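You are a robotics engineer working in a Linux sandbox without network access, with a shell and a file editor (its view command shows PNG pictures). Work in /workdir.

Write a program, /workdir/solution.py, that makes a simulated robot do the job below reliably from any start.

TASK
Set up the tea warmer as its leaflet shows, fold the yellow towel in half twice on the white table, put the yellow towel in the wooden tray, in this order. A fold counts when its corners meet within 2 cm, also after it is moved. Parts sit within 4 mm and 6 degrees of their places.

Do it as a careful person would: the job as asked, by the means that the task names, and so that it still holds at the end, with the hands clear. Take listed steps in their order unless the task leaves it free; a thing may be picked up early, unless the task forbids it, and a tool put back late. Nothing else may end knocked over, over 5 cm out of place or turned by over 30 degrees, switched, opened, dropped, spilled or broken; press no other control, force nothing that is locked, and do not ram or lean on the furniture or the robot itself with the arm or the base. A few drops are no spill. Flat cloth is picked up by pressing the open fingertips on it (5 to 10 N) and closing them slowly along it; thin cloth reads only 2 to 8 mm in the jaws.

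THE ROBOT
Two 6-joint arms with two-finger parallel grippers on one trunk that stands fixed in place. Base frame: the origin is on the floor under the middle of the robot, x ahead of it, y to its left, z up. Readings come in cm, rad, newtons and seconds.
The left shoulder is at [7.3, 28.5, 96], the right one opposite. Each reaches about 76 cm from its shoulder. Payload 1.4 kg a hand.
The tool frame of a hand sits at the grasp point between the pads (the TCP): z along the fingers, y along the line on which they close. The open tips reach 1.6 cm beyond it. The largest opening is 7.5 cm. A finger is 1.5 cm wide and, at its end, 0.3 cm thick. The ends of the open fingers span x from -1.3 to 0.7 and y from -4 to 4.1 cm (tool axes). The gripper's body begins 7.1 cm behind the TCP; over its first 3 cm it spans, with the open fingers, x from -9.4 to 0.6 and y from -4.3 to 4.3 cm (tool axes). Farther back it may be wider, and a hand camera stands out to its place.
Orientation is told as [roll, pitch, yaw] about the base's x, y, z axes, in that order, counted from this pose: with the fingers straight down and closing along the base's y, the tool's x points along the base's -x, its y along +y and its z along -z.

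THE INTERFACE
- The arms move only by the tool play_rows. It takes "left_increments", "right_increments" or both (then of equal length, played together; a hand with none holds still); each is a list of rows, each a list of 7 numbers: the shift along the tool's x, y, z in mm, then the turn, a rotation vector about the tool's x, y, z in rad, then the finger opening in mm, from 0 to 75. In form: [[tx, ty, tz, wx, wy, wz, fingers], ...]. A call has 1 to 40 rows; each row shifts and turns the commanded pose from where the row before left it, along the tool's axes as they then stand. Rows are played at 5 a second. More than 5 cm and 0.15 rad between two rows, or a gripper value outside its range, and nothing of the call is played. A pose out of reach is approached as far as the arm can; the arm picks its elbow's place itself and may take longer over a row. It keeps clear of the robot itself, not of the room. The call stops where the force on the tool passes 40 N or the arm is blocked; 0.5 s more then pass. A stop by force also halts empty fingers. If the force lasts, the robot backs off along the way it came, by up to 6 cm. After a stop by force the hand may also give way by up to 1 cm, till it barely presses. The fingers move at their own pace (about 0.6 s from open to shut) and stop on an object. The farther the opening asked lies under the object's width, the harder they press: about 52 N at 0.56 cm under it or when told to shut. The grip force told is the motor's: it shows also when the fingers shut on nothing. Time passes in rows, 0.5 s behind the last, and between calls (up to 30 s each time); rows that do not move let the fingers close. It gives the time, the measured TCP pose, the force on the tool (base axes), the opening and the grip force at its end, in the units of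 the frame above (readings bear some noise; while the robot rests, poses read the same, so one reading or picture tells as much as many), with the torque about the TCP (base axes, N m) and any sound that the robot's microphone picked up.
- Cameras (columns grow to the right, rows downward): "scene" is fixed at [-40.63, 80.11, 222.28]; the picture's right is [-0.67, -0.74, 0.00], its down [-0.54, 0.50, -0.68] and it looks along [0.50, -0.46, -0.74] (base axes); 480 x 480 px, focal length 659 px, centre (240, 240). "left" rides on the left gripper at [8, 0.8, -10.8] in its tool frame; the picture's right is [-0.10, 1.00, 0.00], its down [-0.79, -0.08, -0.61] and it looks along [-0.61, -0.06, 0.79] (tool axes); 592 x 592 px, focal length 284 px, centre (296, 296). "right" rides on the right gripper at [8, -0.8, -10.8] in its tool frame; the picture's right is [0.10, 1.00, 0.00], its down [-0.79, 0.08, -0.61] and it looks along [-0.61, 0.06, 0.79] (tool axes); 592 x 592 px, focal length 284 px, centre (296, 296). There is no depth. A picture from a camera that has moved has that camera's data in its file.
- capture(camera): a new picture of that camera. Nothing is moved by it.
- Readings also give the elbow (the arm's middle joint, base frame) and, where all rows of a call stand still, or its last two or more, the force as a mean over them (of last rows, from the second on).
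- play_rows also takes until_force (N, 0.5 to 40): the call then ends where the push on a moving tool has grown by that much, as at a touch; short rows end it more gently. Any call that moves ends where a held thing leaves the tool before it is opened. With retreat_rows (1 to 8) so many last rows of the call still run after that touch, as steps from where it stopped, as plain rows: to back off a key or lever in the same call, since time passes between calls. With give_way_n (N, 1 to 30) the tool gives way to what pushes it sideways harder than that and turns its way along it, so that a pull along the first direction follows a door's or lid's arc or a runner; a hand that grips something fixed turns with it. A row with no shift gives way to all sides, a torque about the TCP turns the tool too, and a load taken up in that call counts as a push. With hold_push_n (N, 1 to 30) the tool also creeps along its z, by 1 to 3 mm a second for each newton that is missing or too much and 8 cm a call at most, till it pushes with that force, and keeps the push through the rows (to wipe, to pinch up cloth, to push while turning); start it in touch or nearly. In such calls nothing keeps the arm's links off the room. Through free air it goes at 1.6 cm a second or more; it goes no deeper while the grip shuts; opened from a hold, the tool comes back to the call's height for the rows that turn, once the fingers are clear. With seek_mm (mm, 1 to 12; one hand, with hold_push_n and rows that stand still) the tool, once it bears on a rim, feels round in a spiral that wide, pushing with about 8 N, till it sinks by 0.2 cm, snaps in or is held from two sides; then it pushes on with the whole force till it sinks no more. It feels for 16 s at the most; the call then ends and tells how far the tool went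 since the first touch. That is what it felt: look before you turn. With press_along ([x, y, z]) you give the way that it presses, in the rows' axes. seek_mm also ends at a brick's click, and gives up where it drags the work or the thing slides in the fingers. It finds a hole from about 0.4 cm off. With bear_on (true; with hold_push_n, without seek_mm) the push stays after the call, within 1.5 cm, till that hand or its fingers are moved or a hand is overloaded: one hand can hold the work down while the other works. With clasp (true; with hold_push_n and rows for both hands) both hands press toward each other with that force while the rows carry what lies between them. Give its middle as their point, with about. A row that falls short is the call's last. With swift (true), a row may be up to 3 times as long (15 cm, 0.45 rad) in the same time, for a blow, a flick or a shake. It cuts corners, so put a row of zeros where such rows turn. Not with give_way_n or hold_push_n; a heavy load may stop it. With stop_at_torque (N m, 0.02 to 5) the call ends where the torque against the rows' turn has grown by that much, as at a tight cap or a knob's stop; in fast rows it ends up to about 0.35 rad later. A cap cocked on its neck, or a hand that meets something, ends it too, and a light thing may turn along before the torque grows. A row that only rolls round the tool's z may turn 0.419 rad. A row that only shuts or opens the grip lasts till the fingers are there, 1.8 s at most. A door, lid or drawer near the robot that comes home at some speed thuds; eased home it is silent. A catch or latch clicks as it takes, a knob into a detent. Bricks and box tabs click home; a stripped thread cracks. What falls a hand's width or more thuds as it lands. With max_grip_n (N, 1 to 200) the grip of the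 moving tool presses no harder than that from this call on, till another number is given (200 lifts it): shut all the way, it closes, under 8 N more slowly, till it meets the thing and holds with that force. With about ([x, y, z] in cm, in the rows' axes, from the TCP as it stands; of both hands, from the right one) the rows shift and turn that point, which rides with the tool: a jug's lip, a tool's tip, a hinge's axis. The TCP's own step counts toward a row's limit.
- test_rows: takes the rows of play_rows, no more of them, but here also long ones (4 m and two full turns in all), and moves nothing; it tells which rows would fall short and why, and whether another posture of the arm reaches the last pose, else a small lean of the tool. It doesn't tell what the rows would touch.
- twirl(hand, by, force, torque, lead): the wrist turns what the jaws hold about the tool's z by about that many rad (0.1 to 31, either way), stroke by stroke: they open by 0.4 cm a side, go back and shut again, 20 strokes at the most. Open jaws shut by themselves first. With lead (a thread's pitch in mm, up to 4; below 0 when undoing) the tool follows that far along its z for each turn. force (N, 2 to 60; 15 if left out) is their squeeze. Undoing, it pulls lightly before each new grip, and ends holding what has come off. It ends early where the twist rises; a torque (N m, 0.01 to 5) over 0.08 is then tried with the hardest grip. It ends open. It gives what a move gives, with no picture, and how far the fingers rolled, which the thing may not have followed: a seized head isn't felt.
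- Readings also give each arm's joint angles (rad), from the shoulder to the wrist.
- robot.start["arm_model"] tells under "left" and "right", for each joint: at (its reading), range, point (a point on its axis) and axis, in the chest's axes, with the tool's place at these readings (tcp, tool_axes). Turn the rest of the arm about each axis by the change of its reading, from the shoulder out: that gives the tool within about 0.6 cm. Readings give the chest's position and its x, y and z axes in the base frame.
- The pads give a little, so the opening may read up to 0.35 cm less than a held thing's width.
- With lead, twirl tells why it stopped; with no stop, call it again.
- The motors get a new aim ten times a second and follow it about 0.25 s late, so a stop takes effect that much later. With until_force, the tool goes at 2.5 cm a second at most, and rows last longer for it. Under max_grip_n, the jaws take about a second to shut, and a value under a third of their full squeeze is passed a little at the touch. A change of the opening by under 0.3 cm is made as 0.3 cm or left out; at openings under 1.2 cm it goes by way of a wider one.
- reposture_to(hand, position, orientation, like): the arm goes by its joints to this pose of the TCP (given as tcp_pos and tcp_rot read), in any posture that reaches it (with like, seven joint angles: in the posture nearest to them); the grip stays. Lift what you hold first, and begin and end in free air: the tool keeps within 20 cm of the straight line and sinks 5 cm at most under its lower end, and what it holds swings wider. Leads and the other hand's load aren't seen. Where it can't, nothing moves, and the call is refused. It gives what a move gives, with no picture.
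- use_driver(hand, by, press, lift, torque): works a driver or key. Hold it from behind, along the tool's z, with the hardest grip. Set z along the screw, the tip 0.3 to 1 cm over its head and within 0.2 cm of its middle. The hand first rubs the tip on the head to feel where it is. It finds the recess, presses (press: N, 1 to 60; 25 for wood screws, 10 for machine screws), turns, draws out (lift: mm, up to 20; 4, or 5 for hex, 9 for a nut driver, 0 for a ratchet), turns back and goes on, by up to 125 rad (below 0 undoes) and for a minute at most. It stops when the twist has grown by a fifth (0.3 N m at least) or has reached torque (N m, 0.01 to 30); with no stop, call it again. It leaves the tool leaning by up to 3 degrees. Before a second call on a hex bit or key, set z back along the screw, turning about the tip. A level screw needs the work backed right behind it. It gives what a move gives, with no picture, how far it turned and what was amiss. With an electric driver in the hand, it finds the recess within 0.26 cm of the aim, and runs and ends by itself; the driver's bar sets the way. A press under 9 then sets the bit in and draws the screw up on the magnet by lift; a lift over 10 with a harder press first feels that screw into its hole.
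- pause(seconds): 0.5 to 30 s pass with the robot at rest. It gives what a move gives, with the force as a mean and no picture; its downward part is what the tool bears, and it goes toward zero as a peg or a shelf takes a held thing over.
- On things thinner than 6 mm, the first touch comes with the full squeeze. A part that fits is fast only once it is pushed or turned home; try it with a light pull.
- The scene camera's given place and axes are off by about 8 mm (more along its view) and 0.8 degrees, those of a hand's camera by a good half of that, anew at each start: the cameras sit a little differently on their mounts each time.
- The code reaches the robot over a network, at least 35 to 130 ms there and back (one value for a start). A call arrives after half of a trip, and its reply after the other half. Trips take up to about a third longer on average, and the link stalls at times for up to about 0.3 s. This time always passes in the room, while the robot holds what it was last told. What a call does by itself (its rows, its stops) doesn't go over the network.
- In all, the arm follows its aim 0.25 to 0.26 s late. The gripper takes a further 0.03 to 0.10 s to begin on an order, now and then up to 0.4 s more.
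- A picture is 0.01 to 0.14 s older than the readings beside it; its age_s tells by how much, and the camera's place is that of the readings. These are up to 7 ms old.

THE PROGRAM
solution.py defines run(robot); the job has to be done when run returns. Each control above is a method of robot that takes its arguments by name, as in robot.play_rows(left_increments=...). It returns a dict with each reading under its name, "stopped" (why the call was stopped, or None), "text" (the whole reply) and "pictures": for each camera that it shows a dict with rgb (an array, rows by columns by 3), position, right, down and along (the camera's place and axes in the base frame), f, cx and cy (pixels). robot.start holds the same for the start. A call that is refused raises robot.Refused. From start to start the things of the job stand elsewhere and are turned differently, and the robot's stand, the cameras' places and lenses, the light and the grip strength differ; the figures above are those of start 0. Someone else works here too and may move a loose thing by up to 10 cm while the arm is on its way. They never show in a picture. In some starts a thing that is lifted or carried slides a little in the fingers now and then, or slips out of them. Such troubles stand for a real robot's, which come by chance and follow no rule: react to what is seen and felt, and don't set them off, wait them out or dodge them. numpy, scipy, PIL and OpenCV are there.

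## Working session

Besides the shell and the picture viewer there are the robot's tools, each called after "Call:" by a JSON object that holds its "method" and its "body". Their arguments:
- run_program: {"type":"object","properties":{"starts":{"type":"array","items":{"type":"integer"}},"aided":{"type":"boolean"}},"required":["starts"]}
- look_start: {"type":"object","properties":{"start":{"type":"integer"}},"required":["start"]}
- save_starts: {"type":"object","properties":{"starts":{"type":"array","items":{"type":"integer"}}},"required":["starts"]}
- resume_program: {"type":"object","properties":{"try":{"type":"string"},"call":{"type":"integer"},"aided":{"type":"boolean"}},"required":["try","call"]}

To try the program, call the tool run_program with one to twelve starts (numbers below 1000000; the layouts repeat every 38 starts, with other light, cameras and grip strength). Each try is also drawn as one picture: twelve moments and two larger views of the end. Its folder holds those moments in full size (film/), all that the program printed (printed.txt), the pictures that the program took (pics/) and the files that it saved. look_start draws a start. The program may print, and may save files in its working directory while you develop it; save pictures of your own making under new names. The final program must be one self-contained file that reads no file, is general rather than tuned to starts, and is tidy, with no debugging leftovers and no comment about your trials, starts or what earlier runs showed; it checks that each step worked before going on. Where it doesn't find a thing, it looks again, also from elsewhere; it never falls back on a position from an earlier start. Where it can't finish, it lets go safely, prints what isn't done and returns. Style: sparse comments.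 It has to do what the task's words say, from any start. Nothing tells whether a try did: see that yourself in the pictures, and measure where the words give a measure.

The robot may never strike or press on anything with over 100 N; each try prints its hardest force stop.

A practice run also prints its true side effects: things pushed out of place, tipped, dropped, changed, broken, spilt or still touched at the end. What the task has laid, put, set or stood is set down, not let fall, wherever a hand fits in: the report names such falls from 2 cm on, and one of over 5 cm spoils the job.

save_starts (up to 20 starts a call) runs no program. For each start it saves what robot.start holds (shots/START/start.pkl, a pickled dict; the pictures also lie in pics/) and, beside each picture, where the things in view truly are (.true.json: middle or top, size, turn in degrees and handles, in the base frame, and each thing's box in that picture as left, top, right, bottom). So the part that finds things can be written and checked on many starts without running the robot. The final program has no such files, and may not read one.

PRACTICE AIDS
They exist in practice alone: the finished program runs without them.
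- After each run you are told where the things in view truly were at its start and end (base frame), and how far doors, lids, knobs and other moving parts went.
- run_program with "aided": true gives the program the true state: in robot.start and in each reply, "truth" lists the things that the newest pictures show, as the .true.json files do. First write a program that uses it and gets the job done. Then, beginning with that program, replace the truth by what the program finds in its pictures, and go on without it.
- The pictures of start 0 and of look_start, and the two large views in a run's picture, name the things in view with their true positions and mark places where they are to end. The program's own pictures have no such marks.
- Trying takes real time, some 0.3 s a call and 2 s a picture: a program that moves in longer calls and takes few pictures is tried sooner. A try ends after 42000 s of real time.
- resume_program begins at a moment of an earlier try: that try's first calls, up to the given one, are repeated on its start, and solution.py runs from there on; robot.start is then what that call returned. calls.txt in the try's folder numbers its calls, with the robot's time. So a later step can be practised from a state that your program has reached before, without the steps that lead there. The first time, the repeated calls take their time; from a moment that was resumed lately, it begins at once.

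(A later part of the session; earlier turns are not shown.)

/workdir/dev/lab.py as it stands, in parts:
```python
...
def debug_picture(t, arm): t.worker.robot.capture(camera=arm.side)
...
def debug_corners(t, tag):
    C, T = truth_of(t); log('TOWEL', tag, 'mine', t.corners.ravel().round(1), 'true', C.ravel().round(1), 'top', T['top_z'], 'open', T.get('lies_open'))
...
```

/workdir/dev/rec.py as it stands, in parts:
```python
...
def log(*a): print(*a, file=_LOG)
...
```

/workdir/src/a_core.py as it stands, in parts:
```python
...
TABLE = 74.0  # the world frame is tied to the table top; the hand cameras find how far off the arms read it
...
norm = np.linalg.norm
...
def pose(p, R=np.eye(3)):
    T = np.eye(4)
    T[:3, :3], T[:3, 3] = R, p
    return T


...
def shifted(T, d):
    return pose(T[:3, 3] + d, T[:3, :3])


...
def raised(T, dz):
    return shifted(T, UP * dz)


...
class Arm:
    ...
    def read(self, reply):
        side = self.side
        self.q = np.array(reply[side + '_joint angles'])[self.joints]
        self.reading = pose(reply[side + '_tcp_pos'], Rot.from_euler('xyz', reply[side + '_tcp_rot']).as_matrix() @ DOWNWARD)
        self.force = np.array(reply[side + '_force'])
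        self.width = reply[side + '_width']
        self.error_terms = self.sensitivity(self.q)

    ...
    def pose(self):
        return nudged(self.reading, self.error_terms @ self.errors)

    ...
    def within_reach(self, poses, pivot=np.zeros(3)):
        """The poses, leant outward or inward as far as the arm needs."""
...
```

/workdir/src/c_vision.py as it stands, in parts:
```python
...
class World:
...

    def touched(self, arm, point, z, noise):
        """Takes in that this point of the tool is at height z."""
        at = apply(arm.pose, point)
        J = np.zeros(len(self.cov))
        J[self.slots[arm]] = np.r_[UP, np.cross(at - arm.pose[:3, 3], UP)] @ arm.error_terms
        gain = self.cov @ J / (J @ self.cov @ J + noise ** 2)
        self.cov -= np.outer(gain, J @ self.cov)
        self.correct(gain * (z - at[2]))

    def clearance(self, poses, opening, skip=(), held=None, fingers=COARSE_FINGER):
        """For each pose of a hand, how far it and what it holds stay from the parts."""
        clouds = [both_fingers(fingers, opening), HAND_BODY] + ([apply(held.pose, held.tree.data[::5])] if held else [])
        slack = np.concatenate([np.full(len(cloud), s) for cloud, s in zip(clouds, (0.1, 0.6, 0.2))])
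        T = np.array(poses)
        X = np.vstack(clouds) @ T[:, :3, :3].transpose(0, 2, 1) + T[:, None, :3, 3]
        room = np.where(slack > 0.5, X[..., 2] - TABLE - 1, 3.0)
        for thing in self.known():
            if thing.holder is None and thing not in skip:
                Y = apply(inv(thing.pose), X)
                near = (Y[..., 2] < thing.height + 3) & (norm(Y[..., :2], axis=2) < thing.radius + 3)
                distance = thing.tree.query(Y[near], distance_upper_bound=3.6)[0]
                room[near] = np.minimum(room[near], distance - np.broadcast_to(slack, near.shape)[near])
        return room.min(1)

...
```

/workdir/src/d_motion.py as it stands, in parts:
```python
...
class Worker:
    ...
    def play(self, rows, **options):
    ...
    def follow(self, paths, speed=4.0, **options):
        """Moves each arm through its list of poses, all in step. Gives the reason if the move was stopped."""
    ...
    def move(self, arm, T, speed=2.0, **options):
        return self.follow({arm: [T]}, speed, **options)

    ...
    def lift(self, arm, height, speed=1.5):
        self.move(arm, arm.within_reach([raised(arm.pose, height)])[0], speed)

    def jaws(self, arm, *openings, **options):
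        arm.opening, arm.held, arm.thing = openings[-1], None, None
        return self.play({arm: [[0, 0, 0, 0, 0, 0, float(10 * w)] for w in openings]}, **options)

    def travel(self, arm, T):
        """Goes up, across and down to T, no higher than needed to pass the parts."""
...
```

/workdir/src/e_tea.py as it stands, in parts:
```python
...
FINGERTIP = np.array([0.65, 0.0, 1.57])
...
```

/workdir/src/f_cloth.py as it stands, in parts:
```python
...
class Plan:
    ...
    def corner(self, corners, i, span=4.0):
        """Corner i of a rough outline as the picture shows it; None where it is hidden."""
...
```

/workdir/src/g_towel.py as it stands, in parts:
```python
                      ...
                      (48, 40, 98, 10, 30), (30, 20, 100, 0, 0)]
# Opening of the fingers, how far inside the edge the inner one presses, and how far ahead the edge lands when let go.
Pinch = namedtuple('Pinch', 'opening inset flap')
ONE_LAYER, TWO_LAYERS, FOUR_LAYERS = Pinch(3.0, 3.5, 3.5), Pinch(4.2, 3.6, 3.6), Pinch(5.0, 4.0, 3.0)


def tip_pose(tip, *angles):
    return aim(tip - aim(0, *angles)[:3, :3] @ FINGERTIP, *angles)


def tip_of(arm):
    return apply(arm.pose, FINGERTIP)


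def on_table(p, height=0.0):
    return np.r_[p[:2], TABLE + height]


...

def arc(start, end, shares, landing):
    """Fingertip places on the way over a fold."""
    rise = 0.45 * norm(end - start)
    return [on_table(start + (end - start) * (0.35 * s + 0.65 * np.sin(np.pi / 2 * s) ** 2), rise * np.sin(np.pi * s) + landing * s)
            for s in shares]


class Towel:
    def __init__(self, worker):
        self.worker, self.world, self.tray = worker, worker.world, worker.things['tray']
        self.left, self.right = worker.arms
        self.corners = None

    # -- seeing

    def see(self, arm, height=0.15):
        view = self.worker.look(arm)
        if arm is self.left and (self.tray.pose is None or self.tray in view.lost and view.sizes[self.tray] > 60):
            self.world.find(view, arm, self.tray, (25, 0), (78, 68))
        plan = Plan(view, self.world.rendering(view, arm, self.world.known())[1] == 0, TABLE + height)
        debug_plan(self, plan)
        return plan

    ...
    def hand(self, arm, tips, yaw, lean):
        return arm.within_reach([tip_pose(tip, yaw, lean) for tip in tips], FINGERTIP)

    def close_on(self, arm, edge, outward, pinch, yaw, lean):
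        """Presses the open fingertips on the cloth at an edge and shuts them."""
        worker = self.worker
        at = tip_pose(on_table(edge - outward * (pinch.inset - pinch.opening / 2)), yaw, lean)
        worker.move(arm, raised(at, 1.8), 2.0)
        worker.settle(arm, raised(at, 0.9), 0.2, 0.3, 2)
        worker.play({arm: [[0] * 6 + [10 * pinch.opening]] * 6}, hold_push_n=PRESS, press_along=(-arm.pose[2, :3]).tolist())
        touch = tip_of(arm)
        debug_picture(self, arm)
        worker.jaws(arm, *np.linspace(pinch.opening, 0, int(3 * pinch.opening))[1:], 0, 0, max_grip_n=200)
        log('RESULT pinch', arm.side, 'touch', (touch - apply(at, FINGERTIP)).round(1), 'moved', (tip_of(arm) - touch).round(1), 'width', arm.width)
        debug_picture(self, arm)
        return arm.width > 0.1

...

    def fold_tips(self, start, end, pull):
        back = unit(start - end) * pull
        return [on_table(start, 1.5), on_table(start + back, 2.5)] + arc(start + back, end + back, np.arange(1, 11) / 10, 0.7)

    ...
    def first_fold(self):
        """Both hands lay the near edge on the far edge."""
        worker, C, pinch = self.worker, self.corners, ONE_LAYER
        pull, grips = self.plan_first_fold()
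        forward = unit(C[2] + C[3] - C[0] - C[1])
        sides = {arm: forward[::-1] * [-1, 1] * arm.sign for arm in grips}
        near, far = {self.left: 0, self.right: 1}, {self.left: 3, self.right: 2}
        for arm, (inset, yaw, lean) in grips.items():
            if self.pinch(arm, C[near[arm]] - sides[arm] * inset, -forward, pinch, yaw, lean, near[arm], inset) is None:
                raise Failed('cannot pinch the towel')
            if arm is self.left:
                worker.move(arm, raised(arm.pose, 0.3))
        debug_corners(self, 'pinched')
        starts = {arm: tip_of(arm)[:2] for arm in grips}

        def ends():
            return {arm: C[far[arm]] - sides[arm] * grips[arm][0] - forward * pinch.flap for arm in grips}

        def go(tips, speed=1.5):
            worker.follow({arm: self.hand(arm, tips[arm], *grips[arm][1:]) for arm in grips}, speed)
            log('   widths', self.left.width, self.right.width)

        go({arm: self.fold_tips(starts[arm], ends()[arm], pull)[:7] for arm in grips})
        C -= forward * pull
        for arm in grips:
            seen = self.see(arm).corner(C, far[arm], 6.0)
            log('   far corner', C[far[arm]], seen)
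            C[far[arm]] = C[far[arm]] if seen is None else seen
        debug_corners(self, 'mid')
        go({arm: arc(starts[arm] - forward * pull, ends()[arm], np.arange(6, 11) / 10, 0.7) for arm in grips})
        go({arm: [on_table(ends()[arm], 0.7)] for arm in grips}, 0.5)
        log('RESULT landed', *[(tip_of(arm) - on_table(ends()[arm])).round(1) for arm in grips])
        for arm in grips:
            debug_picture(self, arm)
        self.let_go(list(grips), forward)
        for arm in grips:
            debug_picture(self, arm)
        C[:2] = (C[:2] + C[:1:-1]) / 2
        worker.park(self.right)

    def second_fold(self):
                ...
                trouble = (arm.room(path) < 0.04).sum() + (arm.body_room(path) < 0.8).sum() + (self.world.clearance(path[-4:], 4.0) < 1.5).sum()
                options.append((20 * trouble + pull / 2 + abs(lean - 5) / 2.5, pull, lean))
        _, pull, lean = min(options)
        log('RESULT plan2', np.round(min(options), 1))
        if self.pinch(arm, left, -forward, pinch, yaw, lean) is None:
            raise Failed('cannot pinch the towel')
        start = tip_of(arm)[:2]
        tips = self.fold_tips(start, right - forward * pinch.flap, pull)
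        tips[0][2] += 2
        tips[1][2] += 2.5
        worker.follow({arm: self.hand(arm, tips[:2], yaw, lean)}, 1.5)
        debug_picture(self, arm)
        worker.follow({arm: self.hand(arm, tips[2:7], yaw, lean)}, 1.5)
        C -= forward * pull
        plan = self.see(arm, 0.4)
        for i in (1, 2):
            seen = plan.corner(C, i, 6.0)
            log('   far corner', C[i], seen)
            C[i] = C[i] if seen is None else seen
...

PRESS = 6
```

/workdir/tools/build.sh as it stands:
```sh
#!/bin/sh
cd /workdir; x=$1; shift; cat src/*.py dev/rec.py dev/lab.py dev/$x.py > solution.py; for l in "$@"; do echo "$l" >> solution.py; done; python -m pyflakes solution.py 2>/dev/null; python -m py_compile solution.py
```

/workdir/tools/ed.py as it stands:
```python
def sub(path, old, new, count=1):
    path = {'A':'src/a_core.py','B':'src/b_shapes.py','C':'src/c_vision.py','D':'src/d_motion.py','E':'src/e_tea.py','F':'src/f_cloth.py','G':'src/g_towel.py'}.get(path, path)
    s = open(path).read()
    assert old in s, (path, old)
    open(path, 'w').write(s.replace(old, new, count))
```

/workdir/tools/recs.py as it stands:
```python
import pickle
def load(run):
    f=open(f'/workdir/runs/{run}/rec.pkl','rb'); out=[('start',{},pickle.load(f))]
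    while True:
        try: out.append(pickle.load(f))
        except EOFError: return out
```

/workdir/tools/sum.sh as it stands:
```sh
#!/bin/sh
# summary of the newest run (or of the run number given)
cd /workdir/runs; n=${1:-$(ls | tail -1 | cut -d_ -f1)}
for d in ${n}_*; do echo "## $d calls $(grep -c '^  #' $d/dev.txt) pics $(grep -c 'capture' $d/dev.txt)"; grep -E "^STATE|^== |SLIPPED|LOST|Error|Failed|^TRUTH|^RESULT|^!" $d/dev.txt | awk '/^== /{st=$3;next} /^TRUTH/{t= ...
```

Call:
{"method": "run_program", "body": {"starts": [2,12], "aided": true}}

```text
start 2: the program ran to its end; ended at 256 s after 165 calls; force stops 0; side effects: none; picture: runs/023_start2/film.png
truly, at the start (base frame, cm): green tea warmer middle [54.0, -24.5, 76.5], turned -45.0 degrees; tealight middle [42.3, -26.7, 74.8], turned -85.0 degrees; cross grate middle [37.0, -39.5, 74.6], turned -41.0 degrees; green teapot middle [51.7, -51.4, 78.4], turned -172.0 degrees; ginger piece middle [34.2, -28.8, 74.8], turned -87.0 degrees; steel infuser middle [51.6, -36.6, 77.0], turned -94.0 degrees; blooming tea ball middle [39.9, -19.5, 76.0], turned -99.0 degrees; green teapot lid middle [35.8, -56.7, 75.9], turned -76.0 degrees; yellow towel middle [51.5, 2.9, 74.1], its own corners [[35.4, 21.2, 74.2], [36.6, -15.0, 74.3], [66.7, -14.9, 74.1], [65.5, 21.4, 74.1]], 100% lying open; white table top [56.5, -8.0, 74.0], turned -90.0 degrees; towel tray top [52.9, 33.0, 74.5], turned -1.0 degrees; little dish middle [39.9, -19.5, 74.6], turned -99.0 degrees; gingerbread roof middle [31.5, -80.5, 75.2], turned 0.0 degrees; lower tree half middle [45.5, -76.1, 78.7], turned -90.0 degrees; gingerbread fence middle [40.5, -80.5, 76.9], turned -90.0 degrees; wooden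 tray middle [52.9, 33.0, 75.2], turned -1.0 degrees
truly, at the end (base frame, cm): green tea warmer middle [54.0, -24.5, 76.5], turned -45.0 degrees; cross grate middle [37.0, -39.5, 74.6], turned -41.0 degrees; green teapot middle [51.7, -51.4, 78.4], turned -172.0 degrees; steel infuser middle [51.6, -36.6, 77.0], turned -94.0 degrees; blooming tea ball middle [39.9, -19.5, 76.0], turned -99.0 degrees; green teapot lid middle [35.8, -56.7, 75.9], turned -76.0 degrees; yellow towel middle [47.4, 5.2, 74.2], its own corners [[33.9, 22.8, 74.5], [33.4, -12.9, 74.3], [63.4, -11.6, 74.1], [59.3, 22.3, 74.2]], 98% lying open; white table top [56.5, -8.0, 74.0], turned -90.0 degrees; towel tray top [52.9, 33.0, 74.5], turned -1.0 degrees; little dish middle [39.9, -19.5, 74.6], turned -99.0 degrees; wooden tray middle [52.9, 33.0, 75.2], turned -1.0 degrees
: raise Failed('drift')
                             ^^^^^^^^^^^^^^^^^^^^^
<run_path>.Failed: drift

start 12: the program ran to its end; ended at 286 s after 176 calls; force stops 0; side effects: none; picture: runs/023_start12/film.png
truly, at the start (base frame, cm): green tea warmer middle [44.0, -24.5, 76.5], turned -45.0 degrees; tealight middle [32.3, -27.3, 74.8], turned -89.0 degrees; cross grate middle [28.0, -36.6, 74.6], turned -45.0 degrees; green teapot middle [41.5, -46.5, 78.4], turned 179.0 degrees; ginger piece middle [23.8, -34.6, 74.8], turned -93.0 degrees; steel infuser middle [43.0, -35.5, 77.0], turned -90.0 degrees; blooming tea ball middle [27.8, -19.6, 76.0], turned -93.0 degrees; green teapot lid middle [25.7, -55.0, 75.9], turned -112.0 degrees; yellow towel middle [41.5, 2.9, 74.1], its own corners [[25.4, 21.2, 74.2], [26.6, -15.0, 74.3], [56.7, -14.9, 74.1], [55.5, 21.4, 74.1]],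 100% lying open; white table top [46.5, -8.0, 74.0], turned -90.0 degrees; towel tray top [44.8, 32.6, 74.5], turned 0.0 degrees; little dish middle [27.8, -19.6, 74.6], turned -93.0 degrees; teapot leaflet middle [63.9, -38.0, 85.4], turned -90.0 degrees; wooden tray middle [44.8, 32.6, 75.2], turned 0.0 degrees
truly, at the end (base frame, cm): green tea warmer middle [44.0, -24.5, 76.5], turned -45.0 degrees; tealight middle [32.3, -27.3, 74.8], turned -89.0 degrees; cross grate middle [28.0, -36.6, 74.6], turned -45.0 degrees; green teapot middle [41.5, -46.5, 78.4], turned 179.0 degrees; ginger piece middle [23.8, -34.6, 74.8], turned -93.0 degrees; steel infuser middle [43.0, -35.5, 77.0], turned -90.0 degrees; blooming tea ball middle [27.8, -19.6, 76.0], turned -93.0 degrees; green teapot lid middle [25.7, -55.0, 75.9], turned -112.0 degrees; yellow towel middle [38.2, 3.7, 74.1], its own corners [[23.2, 21.9, 75.4], [23.0, -13.8, 74.3], [53.0, -14.3, 74.1], [52.0, 21.7, 74.1]], 100% lying open; white table top [46.5, -8.0, 74.0], turned -90.0 degrees; little dish middle [27.8, -19.6, 74.6], turned -93.0 degrees; wooden tray middle [44.8, 32.6, 75.2], turned 0.0 degrees
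: raise Failed('drift')
                             ^^^^^^^^^^^^^^^^^^^^^
<run_path>.Failed: drift
```

```bash
cd /workdir && tools/sum.sh
```

```text
## 023_start12 calls 176 pics 36
: STATE state.pkl call 27
: RESULT V left -4.1:0.489/5 4.2:0.646/8 -1.9:0.351/6 2.8:0.516/8 -0.2:0.308/7 -4.2:0.495/5 4.3:0.650/7 roll0 [-1.11 -0.77 -1.1 ]
: RESULT giveway [ 1.4   0.38 11.4 ] [ 0.36 -0.26  0.38]
: RESULT l 61 op 3.5 out 0.9 hold F 7/7 roll 0/-0.1/-0.4 z 0.30 d 0.1 w 0.23
: RESULT l 70 op 3.5 out 0.9 hold F 7/8 roll 1/1.1/0.3 z 0.28 d -0.1 w 0.23
: RESULT l 79 op 3.5 out 0.9 hold F 7/8 roll -1/-1.3/-0.9 z 0.28 d -0.4 w 0.23
: RESULT l 88 op 3.5 out 0.9 hold F 7/7 roll 2/1.9/1.1 z 0.29 d -0.7 w 0.23
: RESULT l 97 op 3.5 out 0.9 hold F 7/7 roll -2/-1.8/-2.0 z 0.28 d -0.7 w 0.21
: RESULT l 106 op 2.5 out 0.9 hold F 7/7 roll 0/-0.2/-0.3 z 0.25 d -1.2 w 0.15
: RESULT l 116 op 5 out 0.9 hold F 7/8 roll 0/-0.2/-1.1 z 0.22 d -1.3 w 0.21
: RESULT l 125 op 2.5 out 0.9 hold F 7/8 roll 1.5/1.6/0.6 z 0.27 d 0.6 w 0.0
: RESULT l 134 op 2.5 out 0.9 hold F 7/6 roll -1.5/-1.8/-1.8 z 0.30 d 1.2 w 0.0
: RESULT V right -4.0:0.619/6 4.0:0.503/6 -2.2:0.484/6 1.9:0.389/5 -0.1:0.345/4 -4.0:0.608/6 3.8:0.503/6 roll0 [0.92 0.56 0.69]
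: RESULT giveway [ 1.66  0.31 11.  ] [0.38 0.12 0.31]
: RESULT r 172 op 3.5 out 0.9 hold F 7/7 roll 0/0.2/-0.8 z 0.34 d 2.0 w 0.19
:     if d is None or d > 2.5: raise Failed('drift')
: <run_path>.Failed: drift

## 023_start2 calls 165 pics 34
: STATE state.pkl call 27
: RESULT V left -3.9:0.332/6 4.1:0.495/5 -1.5:0.214/5 2.5:0.412/5 0.7:0.236/5 -3.7:0.364/4 4.1:0.517/5 roll0 [-1.14 -1.01 -0.94]
: RESULT giveway [1.26 0.29 8.5 ] [ 0.12 -0.06  0.29]
: RESULT l 61 op 3.5 out 0.9 plain F 7/6 roll 0/-0.2/-0.5 z 0.15 d 0.3 w 0.16
: RESULT l 70 op 3.5 out 0.9 plain F 7/4 roll 1/0.8/0.2 z 0.20 d 0.4 w 0.22
: RESULT l 79 op 3.5 out 0.9 plain F 7/6 roll -1/-1.4/-1.7 z 0.21 d 0.2 w 0.22
: RESULT l 88 op 3.5 out 0.9 plain F 7/5 roll 2/2.0/1.2 z 0.22 d 0.2 w 0.22
: RESULT l 97 op 3.5 out 0.9 plain F 7/6 roll -2/-2.2/-2.7 z 0.22 d 0.4 w 0.19
: RESULT l 106 op 2.5 out 0.9 plain F 7/5 roll 0/-0.3/0.1 z 0.17 d 0.0 w 0.16
: RESULT l 115 op 5 out 0.9 plain F 7/5 roll 0/-0.4/-1.2 z 0.16 d 0.4 w 0.22
: RESULT l 124 op 2.5 out 0.9 plain F 7/5 roll 1.5/1.2/0.2 z 0.19 d 0.4 w 0.0
: RESULT l 133 op 2.5 out 0.9 plain F 7/6 roll -1.5/-1.8/-2.6 z 0.21 d 2.1 w 0.16
: RESULT V right -4.3:0.242/4 3.7:0.155/4 -2.9:0.154/4 1.8:0.032/2 -0.7:0.029/2 -4.8:0.266/4 3.9:0.154/3 roll0 [0.35 0.38 0.39]
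: RESULT giveway [ 1.38 -0.16  9.7 ] [ 0.66  0.08 -0.16]
:     if d is None or d > 2.5: raise Failed('drift')
: <run_path>.Failed: drift
```

```bash
cd /workdir && python - <<'E'
import sys,re; sys.path.insert(0,'tools')
from ed import sub
s=open('src/c_vision.py').read()
a=s.index('    def touched(self'); b=s.index('    def clearance(self')
open('src/c_vision.py','w').write(s[:a]+s[b:])
s=open('src/g_towel.py').read()
s=s.replace('''# Opening of the fingers, how far inside the edge the inner one presses, and how far ahead the edge lands when let go.
Pinch = namedtuple('Pinch', 'opening inset flap')
ONE_LAYER, TWO_LAYERS, FOUR_LAYERS = Pinch(3.0, 3.5, 3.5), Pinch(4.2, 3.6, 3.6), Pinch(5.0, 4.0, 3.0)
''','''# Opening of the fingers, how far inside the edge the inner one presses, and how far ahead the edge lands when let go.
Pinch = namedtuple('Pinch', 'opening inset flap')
ONE_LAYER, TWO_LAYERS, FOUR_LAYERS = Pinch(3.5, 4.3, 4.0), Pinch(4.6, 4.0, 3.7), Pinch(5.2, 4.5, 3.0)
PRESS = 7
''').replace('\n\nPRESS = 6\n','')
a=s.index('def arc('); b=s.index('class Towel')
s=s[:a]+'''def arc(start, end, shares, landing):
    """Fingertip places on the way over a fold. The cloth hangs from them, so they rise and sink as they advance."""
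    length = norm(end - start)
    return [on_table(start + (end - start) * s, min(length * s, 0.4 * length, 0.9 * length * (1 - s)) + landing) for s in shares]


'''+s[b:]
a=s.index('    def close_on('); b=s.index('    def fold_tips(')
s=s[:a]+'''    def touch(self, arm, T):
        """Lowers the fingertips onto what lies at T and presses. Gives the height between them and the hand's roll."""
        self.worker.follow({arm: [raised(T, 2.2)]}, 2.5)
        self.worker.follow({arm: [raised(T, 1.2)]}, 0.7)
        self.worker.jaws(arm, *[arm.opening] * 7, hold_push_n=PRESS, press_along=(-arm.pose[2, :3]).tolist())
        return tip_of(arm)[2], np.arcsin(arm.pose[2, 1])

    def close_on(self, arm, edge, outward, pinch, yaw, lean):
        """Presses both open fingertips on the cloth at an edge and shuts them.

        The cloth only rises if both bear on it, so the hand first feels the slope with each of them."""
        worker, middle = self.worker, on_table(edge - outward * (pinch.inset - pinch.opening / 2))
        heights, rolls = np.transpose([self.touch(arm, tip_pose(middle, yaw, lean, roll)) for roll in (-7, 7)])
        level = np.degrees(rolls.mean() + (heights[0] - heights[1]) / (pinch.opening + 0.4))
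        z, r = self.touch(arm, tip_pose(middle, yaw, lean, np.clip(level, -8, 8)))
        touch = tip_of(arm)
        debug_picture(self, arm)
        steps = int(3 * pinch.opening)
        inward = arm.pose[:2, :3].T @ outward * -5 * pinch.opening / steps * (pinch.opening > pinch.inset)
        rows = [[*map(float, inward), 0, 0, 0, float(10 * w)] for w in np.linspace(pinch.opening, 0, steps + 1)[1:]]
        arm.opening = 0.0
        worker.play({arm: rows + [[0] * 7] * 2}, max_grip_n=200)
        log('RESULT pinch', arm.side, self.worker.robot.n, 'V', (heights - TABLE).round(2), round(z - TABLE, 2), 'level', round(level, 1), round(np.degrees(r), 1), 'touch', (touch - middle).round(1), 'moved', (tip_of(arm) - touch).round(1), 'width', arm.width)
        debug_picture(self, arm)
        return arm.width > 0.1

    def pinch(self, arm, edge, outward, pinch, yaw, lean, side=None, inset=0.0):
        """Takes hold of an edge near the given place, or that far from the corner to one side."""
        for _ in range(3):
            arm.opening = pinch.opening
            self.worker.travel(arm, self.hand(arm, [on_table(edge - outward * 2, 6)], yaw, lean)[0])
            plan = self.see(arm)
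            if side is not None:
                edge = edge + side * ((plan.edge(edge + side * inset - outward * 3, side) or 0))
            beyond = plan.edge(edge, outward)
            log('   edge', edge, beyond)
            if beyond is None:
                return None
            edge = edge + outward * beyond
            if self.close_on(arm, edge, outward, pinch, yaw, lean):
                return edge
            self.worker.lift(arm, 2.5)
        return None

    def let_go(self, arms, forward):
        """Opens the fingers and brushes the pinched edge forward as they leave."""
        for arm in arms:
            arm.opening = 2.0
        self.worker.play({arm: [[0] * 6 + [w] for w in (8, 14, 20, 20)] for arm in arms})
        for arm in arms:
            debug_picture(self, arm)
        steps = np.c_[np.outer((2.5, 3.5, 3.5), forward), (0.3, 1.5, 5.0)]
        self.worker.follow({arm: arm.within_reach([shifted(arm.pose, step) for step in steps], FINGERTIP) for arm in arms}, 1.0)

'''+s[b:]
s=s.replace("yaw, lean, near[arm], inset) is None","yaw, lean, sides[arm], inset) is None")
s=s.replace('''            if arm is self.left:
                worker.move(arm, raised(arm.pose, 0.3))
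''','')
s=s.replace("return [on_table(start, 1.5), on_table(start + back, 2.5)] + arc(start + back, end + back, np.arange(1, 11) / 10, 0.7)",
 "return [on_table(start, 2.0), on_table(start + back, 2.5)] + arc(start + back, end + back, np.arange(1, 11) / 10, 1.0)")
s=s.replace('''        go({arm: arc(starts[arm] - forward * pull, ends()[arm], np.arange(6, 11) / 10, 0.7) for arm in grips})
        go({arm: [on_table(ends()[arm], 0.7)] for arm in grips}, 0.5)
''','''        go({arm: arc(starts[arm] - forward * pull, ends()[arm], (0.6, 0.7, 0.85), 1.0) for arm in grips})
        for arm in grips:
            log('   far corner', C[far[arm]], self.see(arm).corner(C, far[arm], 6.0))
        debug_corners(self, 'late')
        go({arm: [on_table(ends()[arm], 1.0)] for arm in grips}, 0.7)
''')
s=s.replace('''        tips[0][2] += 2
        tips[1][2] += 2.5
''','''        tips[0][2] += 2.5
        tips[1][2] += 3
        tips[2][2] += 1.5
''')
open('src/g_towel.py','w').write(s)
E
tools/build.sh x8
```

```text
(no output)
```

Call:
{"method": "run_program", "body": {"starts": [2,12], "aided": true}}

```text
start 2: the program ran to its end; ended at 186 s after 115 calls; force stops 0; side effects: none; picture: runs/024_start2/film.png
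truly, at the start (base frame, cm): green tea warmer middle [54.0, -24.5, 76.5], turned -45.0 degrees; tealight middle [42.3, -26.7, 74.8], turned -85.0 degrees; cross grate middle [37.0, -39.5, 74.6], turned -41.0 degrees; green teapot middle [51.7, -51.4, 78.4], turned -172.0 degrees; ginger piece middle [34.2, -28.8, 74.8], turned -87.0 degrees; steel infuser middle [51.6, -36.6, 77.0], turned -94.0 degrees; blooming tea ball middle [39.9, -19.5, 76.0], turned -99.0 degrees; green teapot lid middle [35.8, -56.7, 75.9], turned -76.0 degrees; yellow towel middle [51.5, 2.9, 74.1], its own corners [[35.4, 21.2, 74.2], [36.6, -15.0, 74.3], [66.7, -14.9, 74.1], [65.5, 21.4, 74.1]], 100% lying open; white table top [56.5, -8.0, 74.0], turned -90.0 degrees; towel tray top [52.9, 33.0, 74.5], turned -1.0 degrees; little dish middle [39.9, -19.5, 74.6], turned -99.0 degrees; gingerbread roof middle [31.5, -80.5, 75.2], turned 0.0 degrees; lower tree half middle [45.5, -76.1, 78.7], turned -90.0 degrees; gingerbread fence middle [40.5, -80.5, 76.9], turned -90.0 degrees; wooden tray middle [52.9, 33.0, 75.2], turned -1.0 degrees
truly, at the end (base frame, cm): green tea warmer middle [54.0, -24.5, 76.5], turned -45.0 degrees; tealight middle [42.3, -26.7, 74.8], turned -85.0 degrees; cross grate middle [37.0, -39.5, 74.6], turned -41.0 degrees; green teapot middle [51.7, -51.4, 78.4], turned -172.0 degrees; ginger piece middle [34.2, -28.8, 74.8], turned -87.0 degrees; steel infuser middle [51.6, -36.6, 77.0], turned -94.0 degrees; blooming tea ball middle [39.9, -19.5, 76.0], turned -99.0 degrees; green teapot lid middle [35.8, -56.7, 75.9], turned -76.0 degrees; yellow towel middle [54.0, 5.9, 75.1], its own corners [[54.0, 1.3, 74.9], [48.6, -5.1, 74.1], [66.3, -3.0, 74.1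], [58.1, 6.5, 74.3]], 33% lying open; white table top [56.5, -8.0, 74.0], turned -90.0 degrees; towel tray top [52.9, 33.0, 74.5], turned -1.0 degrees; wooden tray middle [52.9, 33.0, 75.2], turned -1.0 degrees; little dish middle [39.9, -19.5, 74.6], turned -99.0 degrees

start 12: the program ran to its end; ended at 141 s after 72 calls; force stops 0; side effects: none; picture: runs/024_start12/film.png
truly, at the start (base frame, cm): green tea warmer middle [44.0, -24.5, 76.5], turned -45.0 degrees; tealight middle [32.3, -27.3, 74.8], turned -89.0 degrees; cross grate middle [28.0, -36.6, 74.6], turned -45.0 degrees; green teapot middle [41.5, -46.5, 78.4], turned 179.0 degrees; ginger piece middle [23.8, -34.6, 74.8], turned -93.0 degrees; steel infuser middle [43.0, -35.5, 77.0], turned -90.0 degrees; blooming tea ball middle [27.8, -19.6, 76.0], turned -93.0 degrees; green teapot lid middle [25.7, -55.0, 75.9], turned -112.0 degrees; yellow towel middle [41.5, 2.9, 74.1], its own corners [[25.4, 21.2, 74.2], [26.6, -15.0, 74.3], [56.7, -14.9, 74.1], [55.5, 21.4, 74.1]], 100% lying open; white table top [46.5, -8.0, 74.0], turned -90.0 degrees; towel tray top [44.8, 32.6, 74.5], turned 0.0 degrees; little dish middle [27.8, -19.6, 74.6], turned -93.0 degrees; teapot leaflet middle [63.9, -38.0, 85.4], turned -90.0 degrees; wooden tray middle [44.8, 32.6, 75.2], turned 0.0 degrees
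truly, at the end (base frame, cm): green tea warmer middle [44.0, -24.5, 76.5], turned -45.0 degrees; tealight middle [32.3, -27.3, 74.8], turned -89.0 degrees; cross grate middle [28.0, -36.6, 74.6], turned -45.0 degrees; green teapot middle [41.5, -46.5, 78.4], turned 179.0 degrees; ginger piece middle [23.8, -34.6, 74.8], turned -93.0 degrees; steel infuser middle [43.0, -35.5, 77.0], turned -90.0 degrees; blooming tea ball middle [27.8, -19.6, 76.0], turned -93.0 degrees; green teapot lid middle [25.7, -55.0, 75.9], turned -112.0 degrees; yellow towel middle [39.2, 3.7, 74.1], its own corners [[21.5, 20.5, 74.2], [26.1, -15.4, 74.3], [56.0, -12.5, 74.1], [51.4, 22.0, 74.1]], 100% lying open; white table top [46.5, -8.0, 74.0], turned -90.0 degrees; wooden tray middle [44.8, 32.6, 75.2], turned 0.0 degrees; little dish middle [27.8, -19.6, 74.6], turned -93.0 degrees; teapot leaflet middle [63.9, -38.0, 85.4], turned -90.0 degrees; lower tree half middle [35.5, -76.1, 78.7], turned -90.0 degrees
 in first_fold
    raise Failed('cannot pinch the towel')
<run_path>.Failed: cannot pinch the towel
```

```bash
cd /workdir && tools/sum.sh; grep -hE "TOWEL|far corner" runs/024_start*/dev.txt | cut -c1-190
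```

```text
## 024_start12 calls 72 pics 22
: STATE state.pkl call 27
: RESULT plan 6.0 9.1 [  3.   -89.63   0.     5.    90.37 -10.  ]
: RESULT pinch left 40 V [0.49 0.72] 0.41 level -3.2 -2.9 touch [ 0.2 -0.1  0.4] moved [ 0.5 -0.1 -0.1] width 0.0
: RESULT pinch left 55 V [0.48 0.73] 0.41 level -3.3 -3.4 touch [ 0.  -0.1  0.4] moved [ 0.5 -0.  -0.1] width 0.0
: RESULT pinch left 70 V [0.5  0.75] 0.45 level -3.4 -3.2 touch [ 0.1 -0.1  0.4] moved [ 0.5 -0.1 -0.1] width 0.0
:     raise Failed('cannot pinch the towel')
: <run_path>.Failed: cannot pinch the towel

## 024_start2 calls 120 pics 42
: STATE state.pkl call 27
: RESULT plan 6.5 12.1 [  3.   -90.87   0.     5.    89.13 -10.  ]
: RESULT pinch left 40 V [0.39 0.57] 0.26 level -2.4 -2.1 touch [ 0.1 -0.1  0.3] moved [ 0.4  0.  -0. ] width 0.22
: RESULT pinch right 54 V [0.74 1.04] 0.65 level -4.9 -5.6 touch [0.2 0.1 0.7] moved [-0.1 -0.1 -0.1] width 0.0
: RESULT pinch right 69 V [0.68 0.57] 0.46 level 0.3 -0.5 touch [0.4 0.4 0.5] moved [ 0.  -0.1  0. ] width 0.19
: RESULT landed [ 0.1 -0.3  1.6] [-0.2  0.2  1.6]
: RESULT fold1 # 88 0-3 [-14.7  -1.7   0.7] 1-2 [-16.9  -0.2   0. ] top 76.5 open 0.62
: STATE state1.pkl call 88
: RESULT plan2 [14. 12. 25.]
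: RESULT pinch left 101 V [0.28 0.37] 0.08 level -1.3 -1.6 touch [0.2 0.  0.1] moved [ 0.7 -2.  -0. ] width 0.22
: RESULT landed [0.1 0.1 0.9] 0.22
: RESULT fold2 # 115 0-3 [-4.1 -5.2  0.6] 1-2 [-17.7  -2.1   0. ] 0-1 [5.4 6.4 0.8] 3-2 [-8.2  9.5  0.2] max 17.8 top 79.9 open 0.33
: STATE state2.pkl call 115

TOWEL survey mine [ 25.6  21.1  26.5 -15.   56.9 -14.8  55.7  21.3] true [ 25.4  21.2  74.2  26.6 -15.   74.3  56.7 -14.9  74.1  55.5  21.4  74.1] top 74.3 open 1.0
TOWEL survey mine [ 36.8  20.7  37.2 -15.3  67.4 -15.8  67.   20.3] true [ 35.4  21.2  74.2  36.6 -15.   74.3  66.7 -14.9  74.1  65.5  21.4  74.1] top 74.3 open 1.0
TOWEL pinched mine [ 36.8  20.7  37.2 -15.3  67.4 -15.8  67.   20.3] true [ 37.2  21.5  74.1  36.1 -13.4  74.4  64.4 -14.7  74.1  63.6  21.5  74.1] top 75.6 open 0.94
   far corner [54.93 20.51] [52.34 20.44]
   far corner [ 55.39 -15.66] None
TOWEL mid mine [ 24.8  20.9  25.2 -15.1  55.4 -15.7  52.3  20.4] true [ 34.7  21.6  74.3  33.6 -13.4  74.5  62.  -14.6  74.1  61.3  21.5  74.1] top 76.2 open 0.94
   far corner [52.34 20.44] None
   far corner [ 55.39 -15.66] None
TOWEL late mine [ 24.8  20.9  25.2 -15.1  55.4 -15.7  52.3  20.4] true [ 35.5  21.6  75.6  34.6 -13.5  74.2  62.  -14.6  74.1  61.3  21.5  74.1] top 78.0 open 0.91
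TOWEL survey mine [ 43.4  18.8  50.1 -15.9  66.2 -14.4  61.8  20.7] true [ 46.   20.4  74.8  48.9 -13.9  74.1  65.8 -13.7  74.1  60.7  22.1  74.1] top 76.5 open 0.62
   far corner [48.2  -4.08] None
   far corner [64.35 -2.57] [66.52 -2.99]
TOWEL mid2 mine [41.5 30.6 48.2 -4.1 66.5 -3.  59.9 32.6] true [48.7 18.4 88.  48.8 -3.8 74.1 66.3 -2.1 74.1 55.7 16.2 81.9] top 88.0 open 0.38
TOWEL survey mine [46.7 14.2 48.7 -5.4 65.5 -4.1 65.8 14.4] true [54.   1.3 74.9 48.6 -5.1 74.1 66.3 -3.  74.1 58.1  6.5 74.3] top 79.9 open 0.33
```

```bash
cd /workdir && python tools/pm.py 5 304 100,40,492,340 024_start12:38,40,53,55 024_start2:38-87; awk '/RESULT plan /{p=1} p' runs/024_start2/dev.txt | grep -E "^  #" | grep -v capture | sed -n '1,11p;34,46p' | cut -c1-170
```

```text
  #28 t57 l n20 [37.61 17.27 81.34] [ -3.  -1. -91.] F [0.6, 0.7, 0.2] w 3.51 0.0    3.8s
  #30 t58 l n2 [38.2  17.87 77.48] [-10.  -1. -91.] F [-1.0, -0.2, 0.3] w 3.51 0.2    0.9s
  #31 t60 l n2 [38.53 17.61 76.53] [-10.  -2. -91.] F [-1.1, 0.4, -0.4] w 3.51 0.0    0.8s
  #32 t62 l n7 [38.72 17.49 75.8 ] [ -9.  -2. -91.] F [-0.6, 0.3, 6.9] w 3.48 0.0 {'hold_push_n': 7}   6.7s
  #33 t63 l n2 [37.77 17.93 76.12] [  3.  -1. -91.] F [1.2, -0.7, -2.0] w 3.51 0.0    3.6s
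  #34 t64 l n1 [38.1  17.72 76.33] [  4.  -1. -92.] F [-1.5, 0.0, -0.6] w 3.51 0.1    1.3s
  #35 t66 l n7 [38.29 17.55 75.63] [  4.  -1. -92.] F [-0.5, 0.7, 6.1] w 3.51 0.0 {'hold_push_n': 7}   5.8s
  #36 t66 l n2 [38.23 17.72 76.65] [ -5.  -1. -91.] F [0.8, -0.5, -0.2] w 3.51 0.0    2.5s
  #37 t67 l n1 [38.38 17.64 76.56] [ -5.  -1. -91.] F [-1.4, 0.4, 0.0] w 3.51 0.1    0.6s
  #38 t69 l n7 [38.47 17.56 75.57] [ -5.  -1. -91.] F [-1.0, 1.1, 5.2] w 3.48 0.0 {'hold_push_n': 7}   4.9s
  #40 t75 l n12 [38.81 17.59 75.54] [ -4.  -1. -91.] F [-0.2, 0.3, 4.3] w 0.22 59.8 {'max_grip_n': 200}   20.7s
  #69 t120 r n12 [38.71 -7.54 76.02] [-2. 10. 90.] F [-0.2, 0.7, 4.0] w 0.19 60.0 {'max_grip_n': 200}   43.2s
  #71 t121 l n24 [36.39 17.71 76.23] [ -4.  -1. -91.] F [1.2, -0.2, -0.6] w 0.22 60.0    6.0s
  #71 t121 r n24 [36.15 -7.6  76.39] [-1. 10. 89.] F [2.1, 0.9, -0.1] w 0.19 60.0    6.0s
  #74 t123 l n14 [36.85 17.74 78.12] [ -4.  -1. -91.] F [0.7, 0.3, -2.0] w 0.22 60.2    4.7s
  #74 t123 r n14 [36.56 -7.69 77.63] [-1. 10. 89.] F [0.0, -0.4, -0.8] w 0.19 60.4    4.7s
  #77 t129 l n21 [47.41 17.17 76.93] [ -2.  -1. -91.] F [-1.0, 0.6, 1.1] w 0.22 59.1    20.3s
  #77 t129 r n21 [50.54 -8.08 77.01] [-5.  9. 89.] F [-2.9, -2.0, 0.8] w 0.19 60.3    20.3s
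  #80 t130 l n4 [47.49 17.25 76.85] [ -2.  -1. -92.] F [0.3, -0.3, 0.7] w 2.05 0.1    6.1s
  #80 t130 r n4 [50.7  -8.21 76.75] [-5.  9. 89.] F [-1.0, 0.1, 0.4] w 1.97 0.0    6.1s
  #83 t133 l n9 [50.86 17.45 81.4 ] [ -3.  -1. -92.] F [2.2, -2.2, -1.9] w 2.05 0.0    7.0s
  #83 t133 r n9 [53.95 -8.22 81.23] [-13.   5.  88.] F [4.6, 3.5, -0.8] w 1.97 0.0    7.0s
  #86 t139 r n24 [ 27.32 -39.72  99.  ] [ -1. -11.   0.] F [0.0, -0.2, 0.1] w 1.97 0.0    3.6s
  #87 t143 l n19 [43.59  3.37 91.44] [ 0. -7. -0.] F [3.0, -1.5, 1.4] w 0.0 40.3    2.8sTraceback (most recent call last):
  File "/workdir/tools/pm.py", line 14, in <module>
    else: k=ks[int(s)] if s[0]=='-' else int(s); fs=[(k,by[k])]
                                                        ~~^^^
KeyError: 38
```

View /workdir/view/m.png

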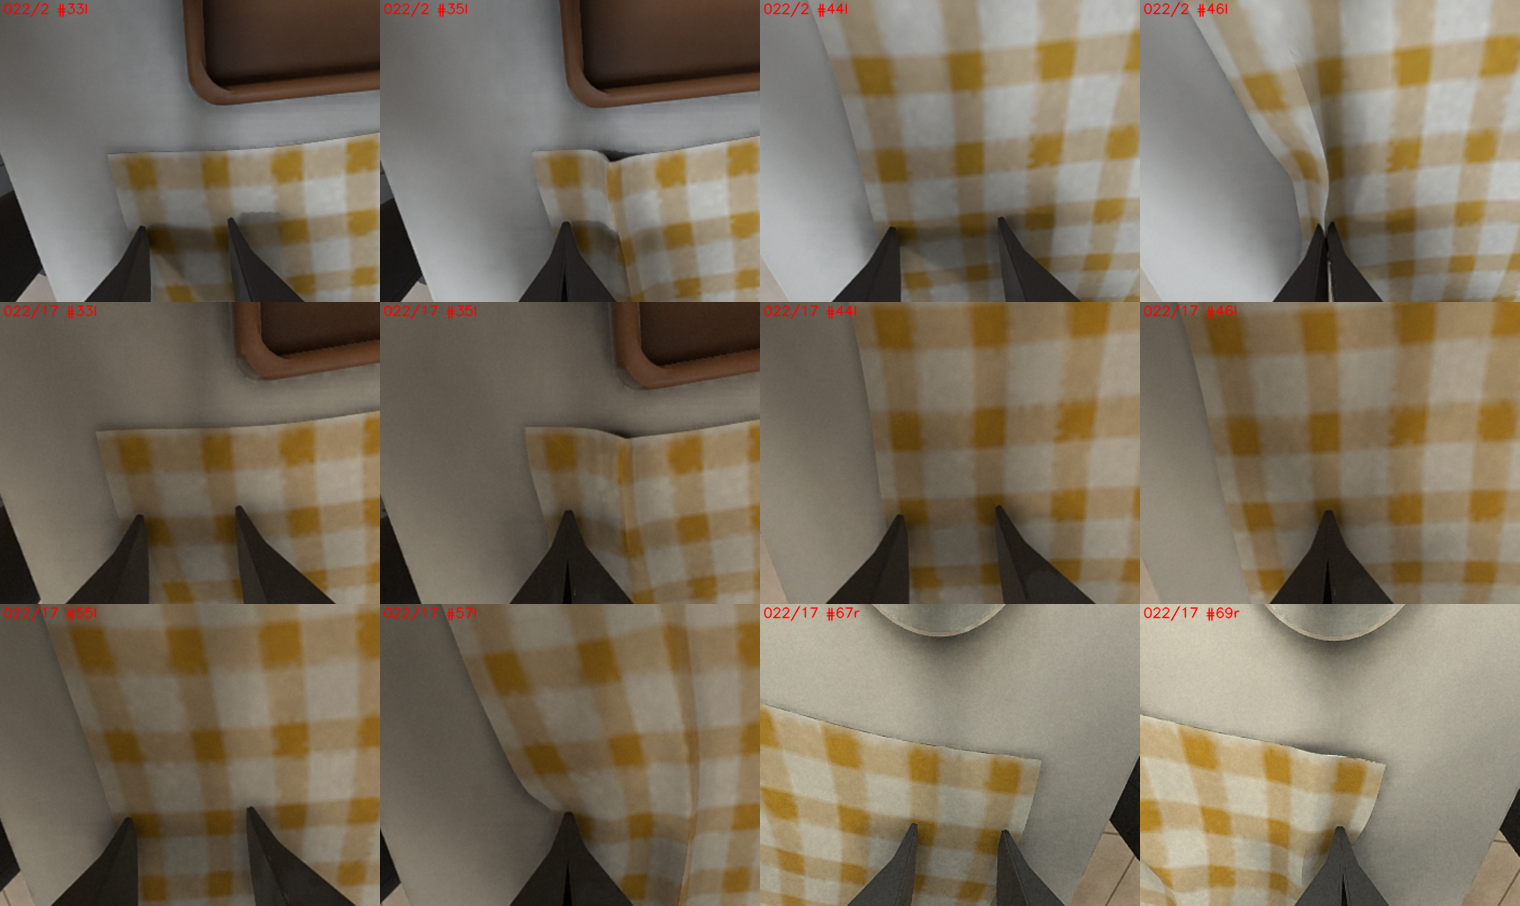

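```bash
cd /workdir && python - <<'E'
import sys; sys.path.insert(0,'tools')
from ed import sub
sub('tools/pm.py',"else: k=ks[int(s)] if s[0]=='-' else int(s);","else: k=ks[int(s)] if s[0]=='-' else min(ks,key=lambda k:abs(k-int(s)+.1));")
sub('tools/pm.py',"ims=[]\n","ims=[]; cv2.imwrite('/workdir/view/m.png',np.zeros((8,8,3),np.uint8))\n")
from recs import load
R=load('024_start2')
for i in (71,74,77):
    n,k,r=R[i]; print(i,n,r['stopped'],'|',[l[:330] for l in r['text'].split('\n') if not l.startswith(('left_','right_','chest','clock','truth'))][:4])
print(open('runs/024_start2/dev.txt').read().split('TOWEL pinched')[1][:1500])
E
```

```text
71 play_rows None | ['left hand out of reach, approached as far as the arm can: row 4 (row 4: the arm would meet the other arm; short by 0.8 cm and 0.0 rad)', "left joints allow a turn about the tool's z of: [0.0, -3.316]", "right joints allow a turn about the tool's z of: [0.175, -1.222]"]
74 play_rows None | ['right hand out of reach, approached as far as the arm can: row 2 (row 2: the arm would meet the other arm; short by 1.3 cm and 0.0 rad)', "left joints allow a turn about the tool's z of: [0.0, -3.316]", "right joints allow a turn about the tool's z of: [0.0, -1.222]"]
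77 play_rows None | ["left joints allow a turn about the tool's z of: [0.698, -3.316]", "right joints allow a turn about the tool's z of: [0.524, -1.047]"]
 mine [ 36.8  20.7  37.2 -15.3  67.4 -15.8  67.   20.3] true [ 37.2  21.5  74.1  36.1 -13.4  74.4  64.4 -14.7  74.1  63.6  21.5  74.1] top 75.6 open 0.94
  #71 t121 l n24 [36.39 17.71 76.23] [ -4.  -1. -91.] F [1.2, -0.2, -0.6] w 0.22 60.0    6.0s
  #71 t121 r n24 [36.15 -7.6  76.39] [-1. 10. 89.] F [2.1, 0.9, -0.1] w 0.19 60.0    6.0s
   widths 0.22 0.19
  #72 capture {'camera': 'left'} 0.9s
     met tray:1.00/68  
   far corner [54.93 20.51] [52.34 20.44]
  #73 capture {'camera': 'right'} 1.9s
     met ball:1.00/20  
   far corner [ 55.39 -15.66] None
TOWEL mid mine [ 24.8  20.9  25.2 -15.1  55.4 -15.7  52.3  20.4] true [ 34.7  21.6  74.3  33.6 -13.4  74.5  62.  -14.6  74.1  61.3  21.5  74.1] top 76.2 open 0.94
  #74 t123 l n14 [36.85 17.74 78.12] [ -4.  -1. -91.] F [0.7, 0.3, -2.0] w 0.22 60.2    4.7s
  #74 t123 r n14 [36.56 -7.69 77.63] [-1. 10. 89.] F [0.0, -0.4, -0.8] w 0.19 60.4    4.7s
   widths 0.22 0.19
  #75 capture {'camera': 'left'} 1.2s
     met tray:1.00/78  
   far corner [52.34 20.44] None
  #76 capture {'camera': 'right'} 1.8s
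     met ball:0.79/33  
   far corner [ 55.39 -15.66] None
TOWEL late mine [ 24.8  20.9  25.2 -15.1  55.4 -15.7  52.3  20.4] true [ 35.5  21.6  75.6  34.6 -13.5  74.2  62.  -14.6  74.1  61.3  21.5  74.1] top 78.0 open 0.91
  #77 t129 l n21 [47.41 17.17 76.93] [ -2.  -1. -91.] F [-1.0, 0.6, 1.1] w 0.22 59.1    20.3s
  #77 t129 r n21 [50.54 -8.08 77.01] [-5.  9. 89.] F [-2.9, -2.0, 0.8] w 0.19 60.3    20.3s
   widths 0.22 0.19
RESULT lan
```

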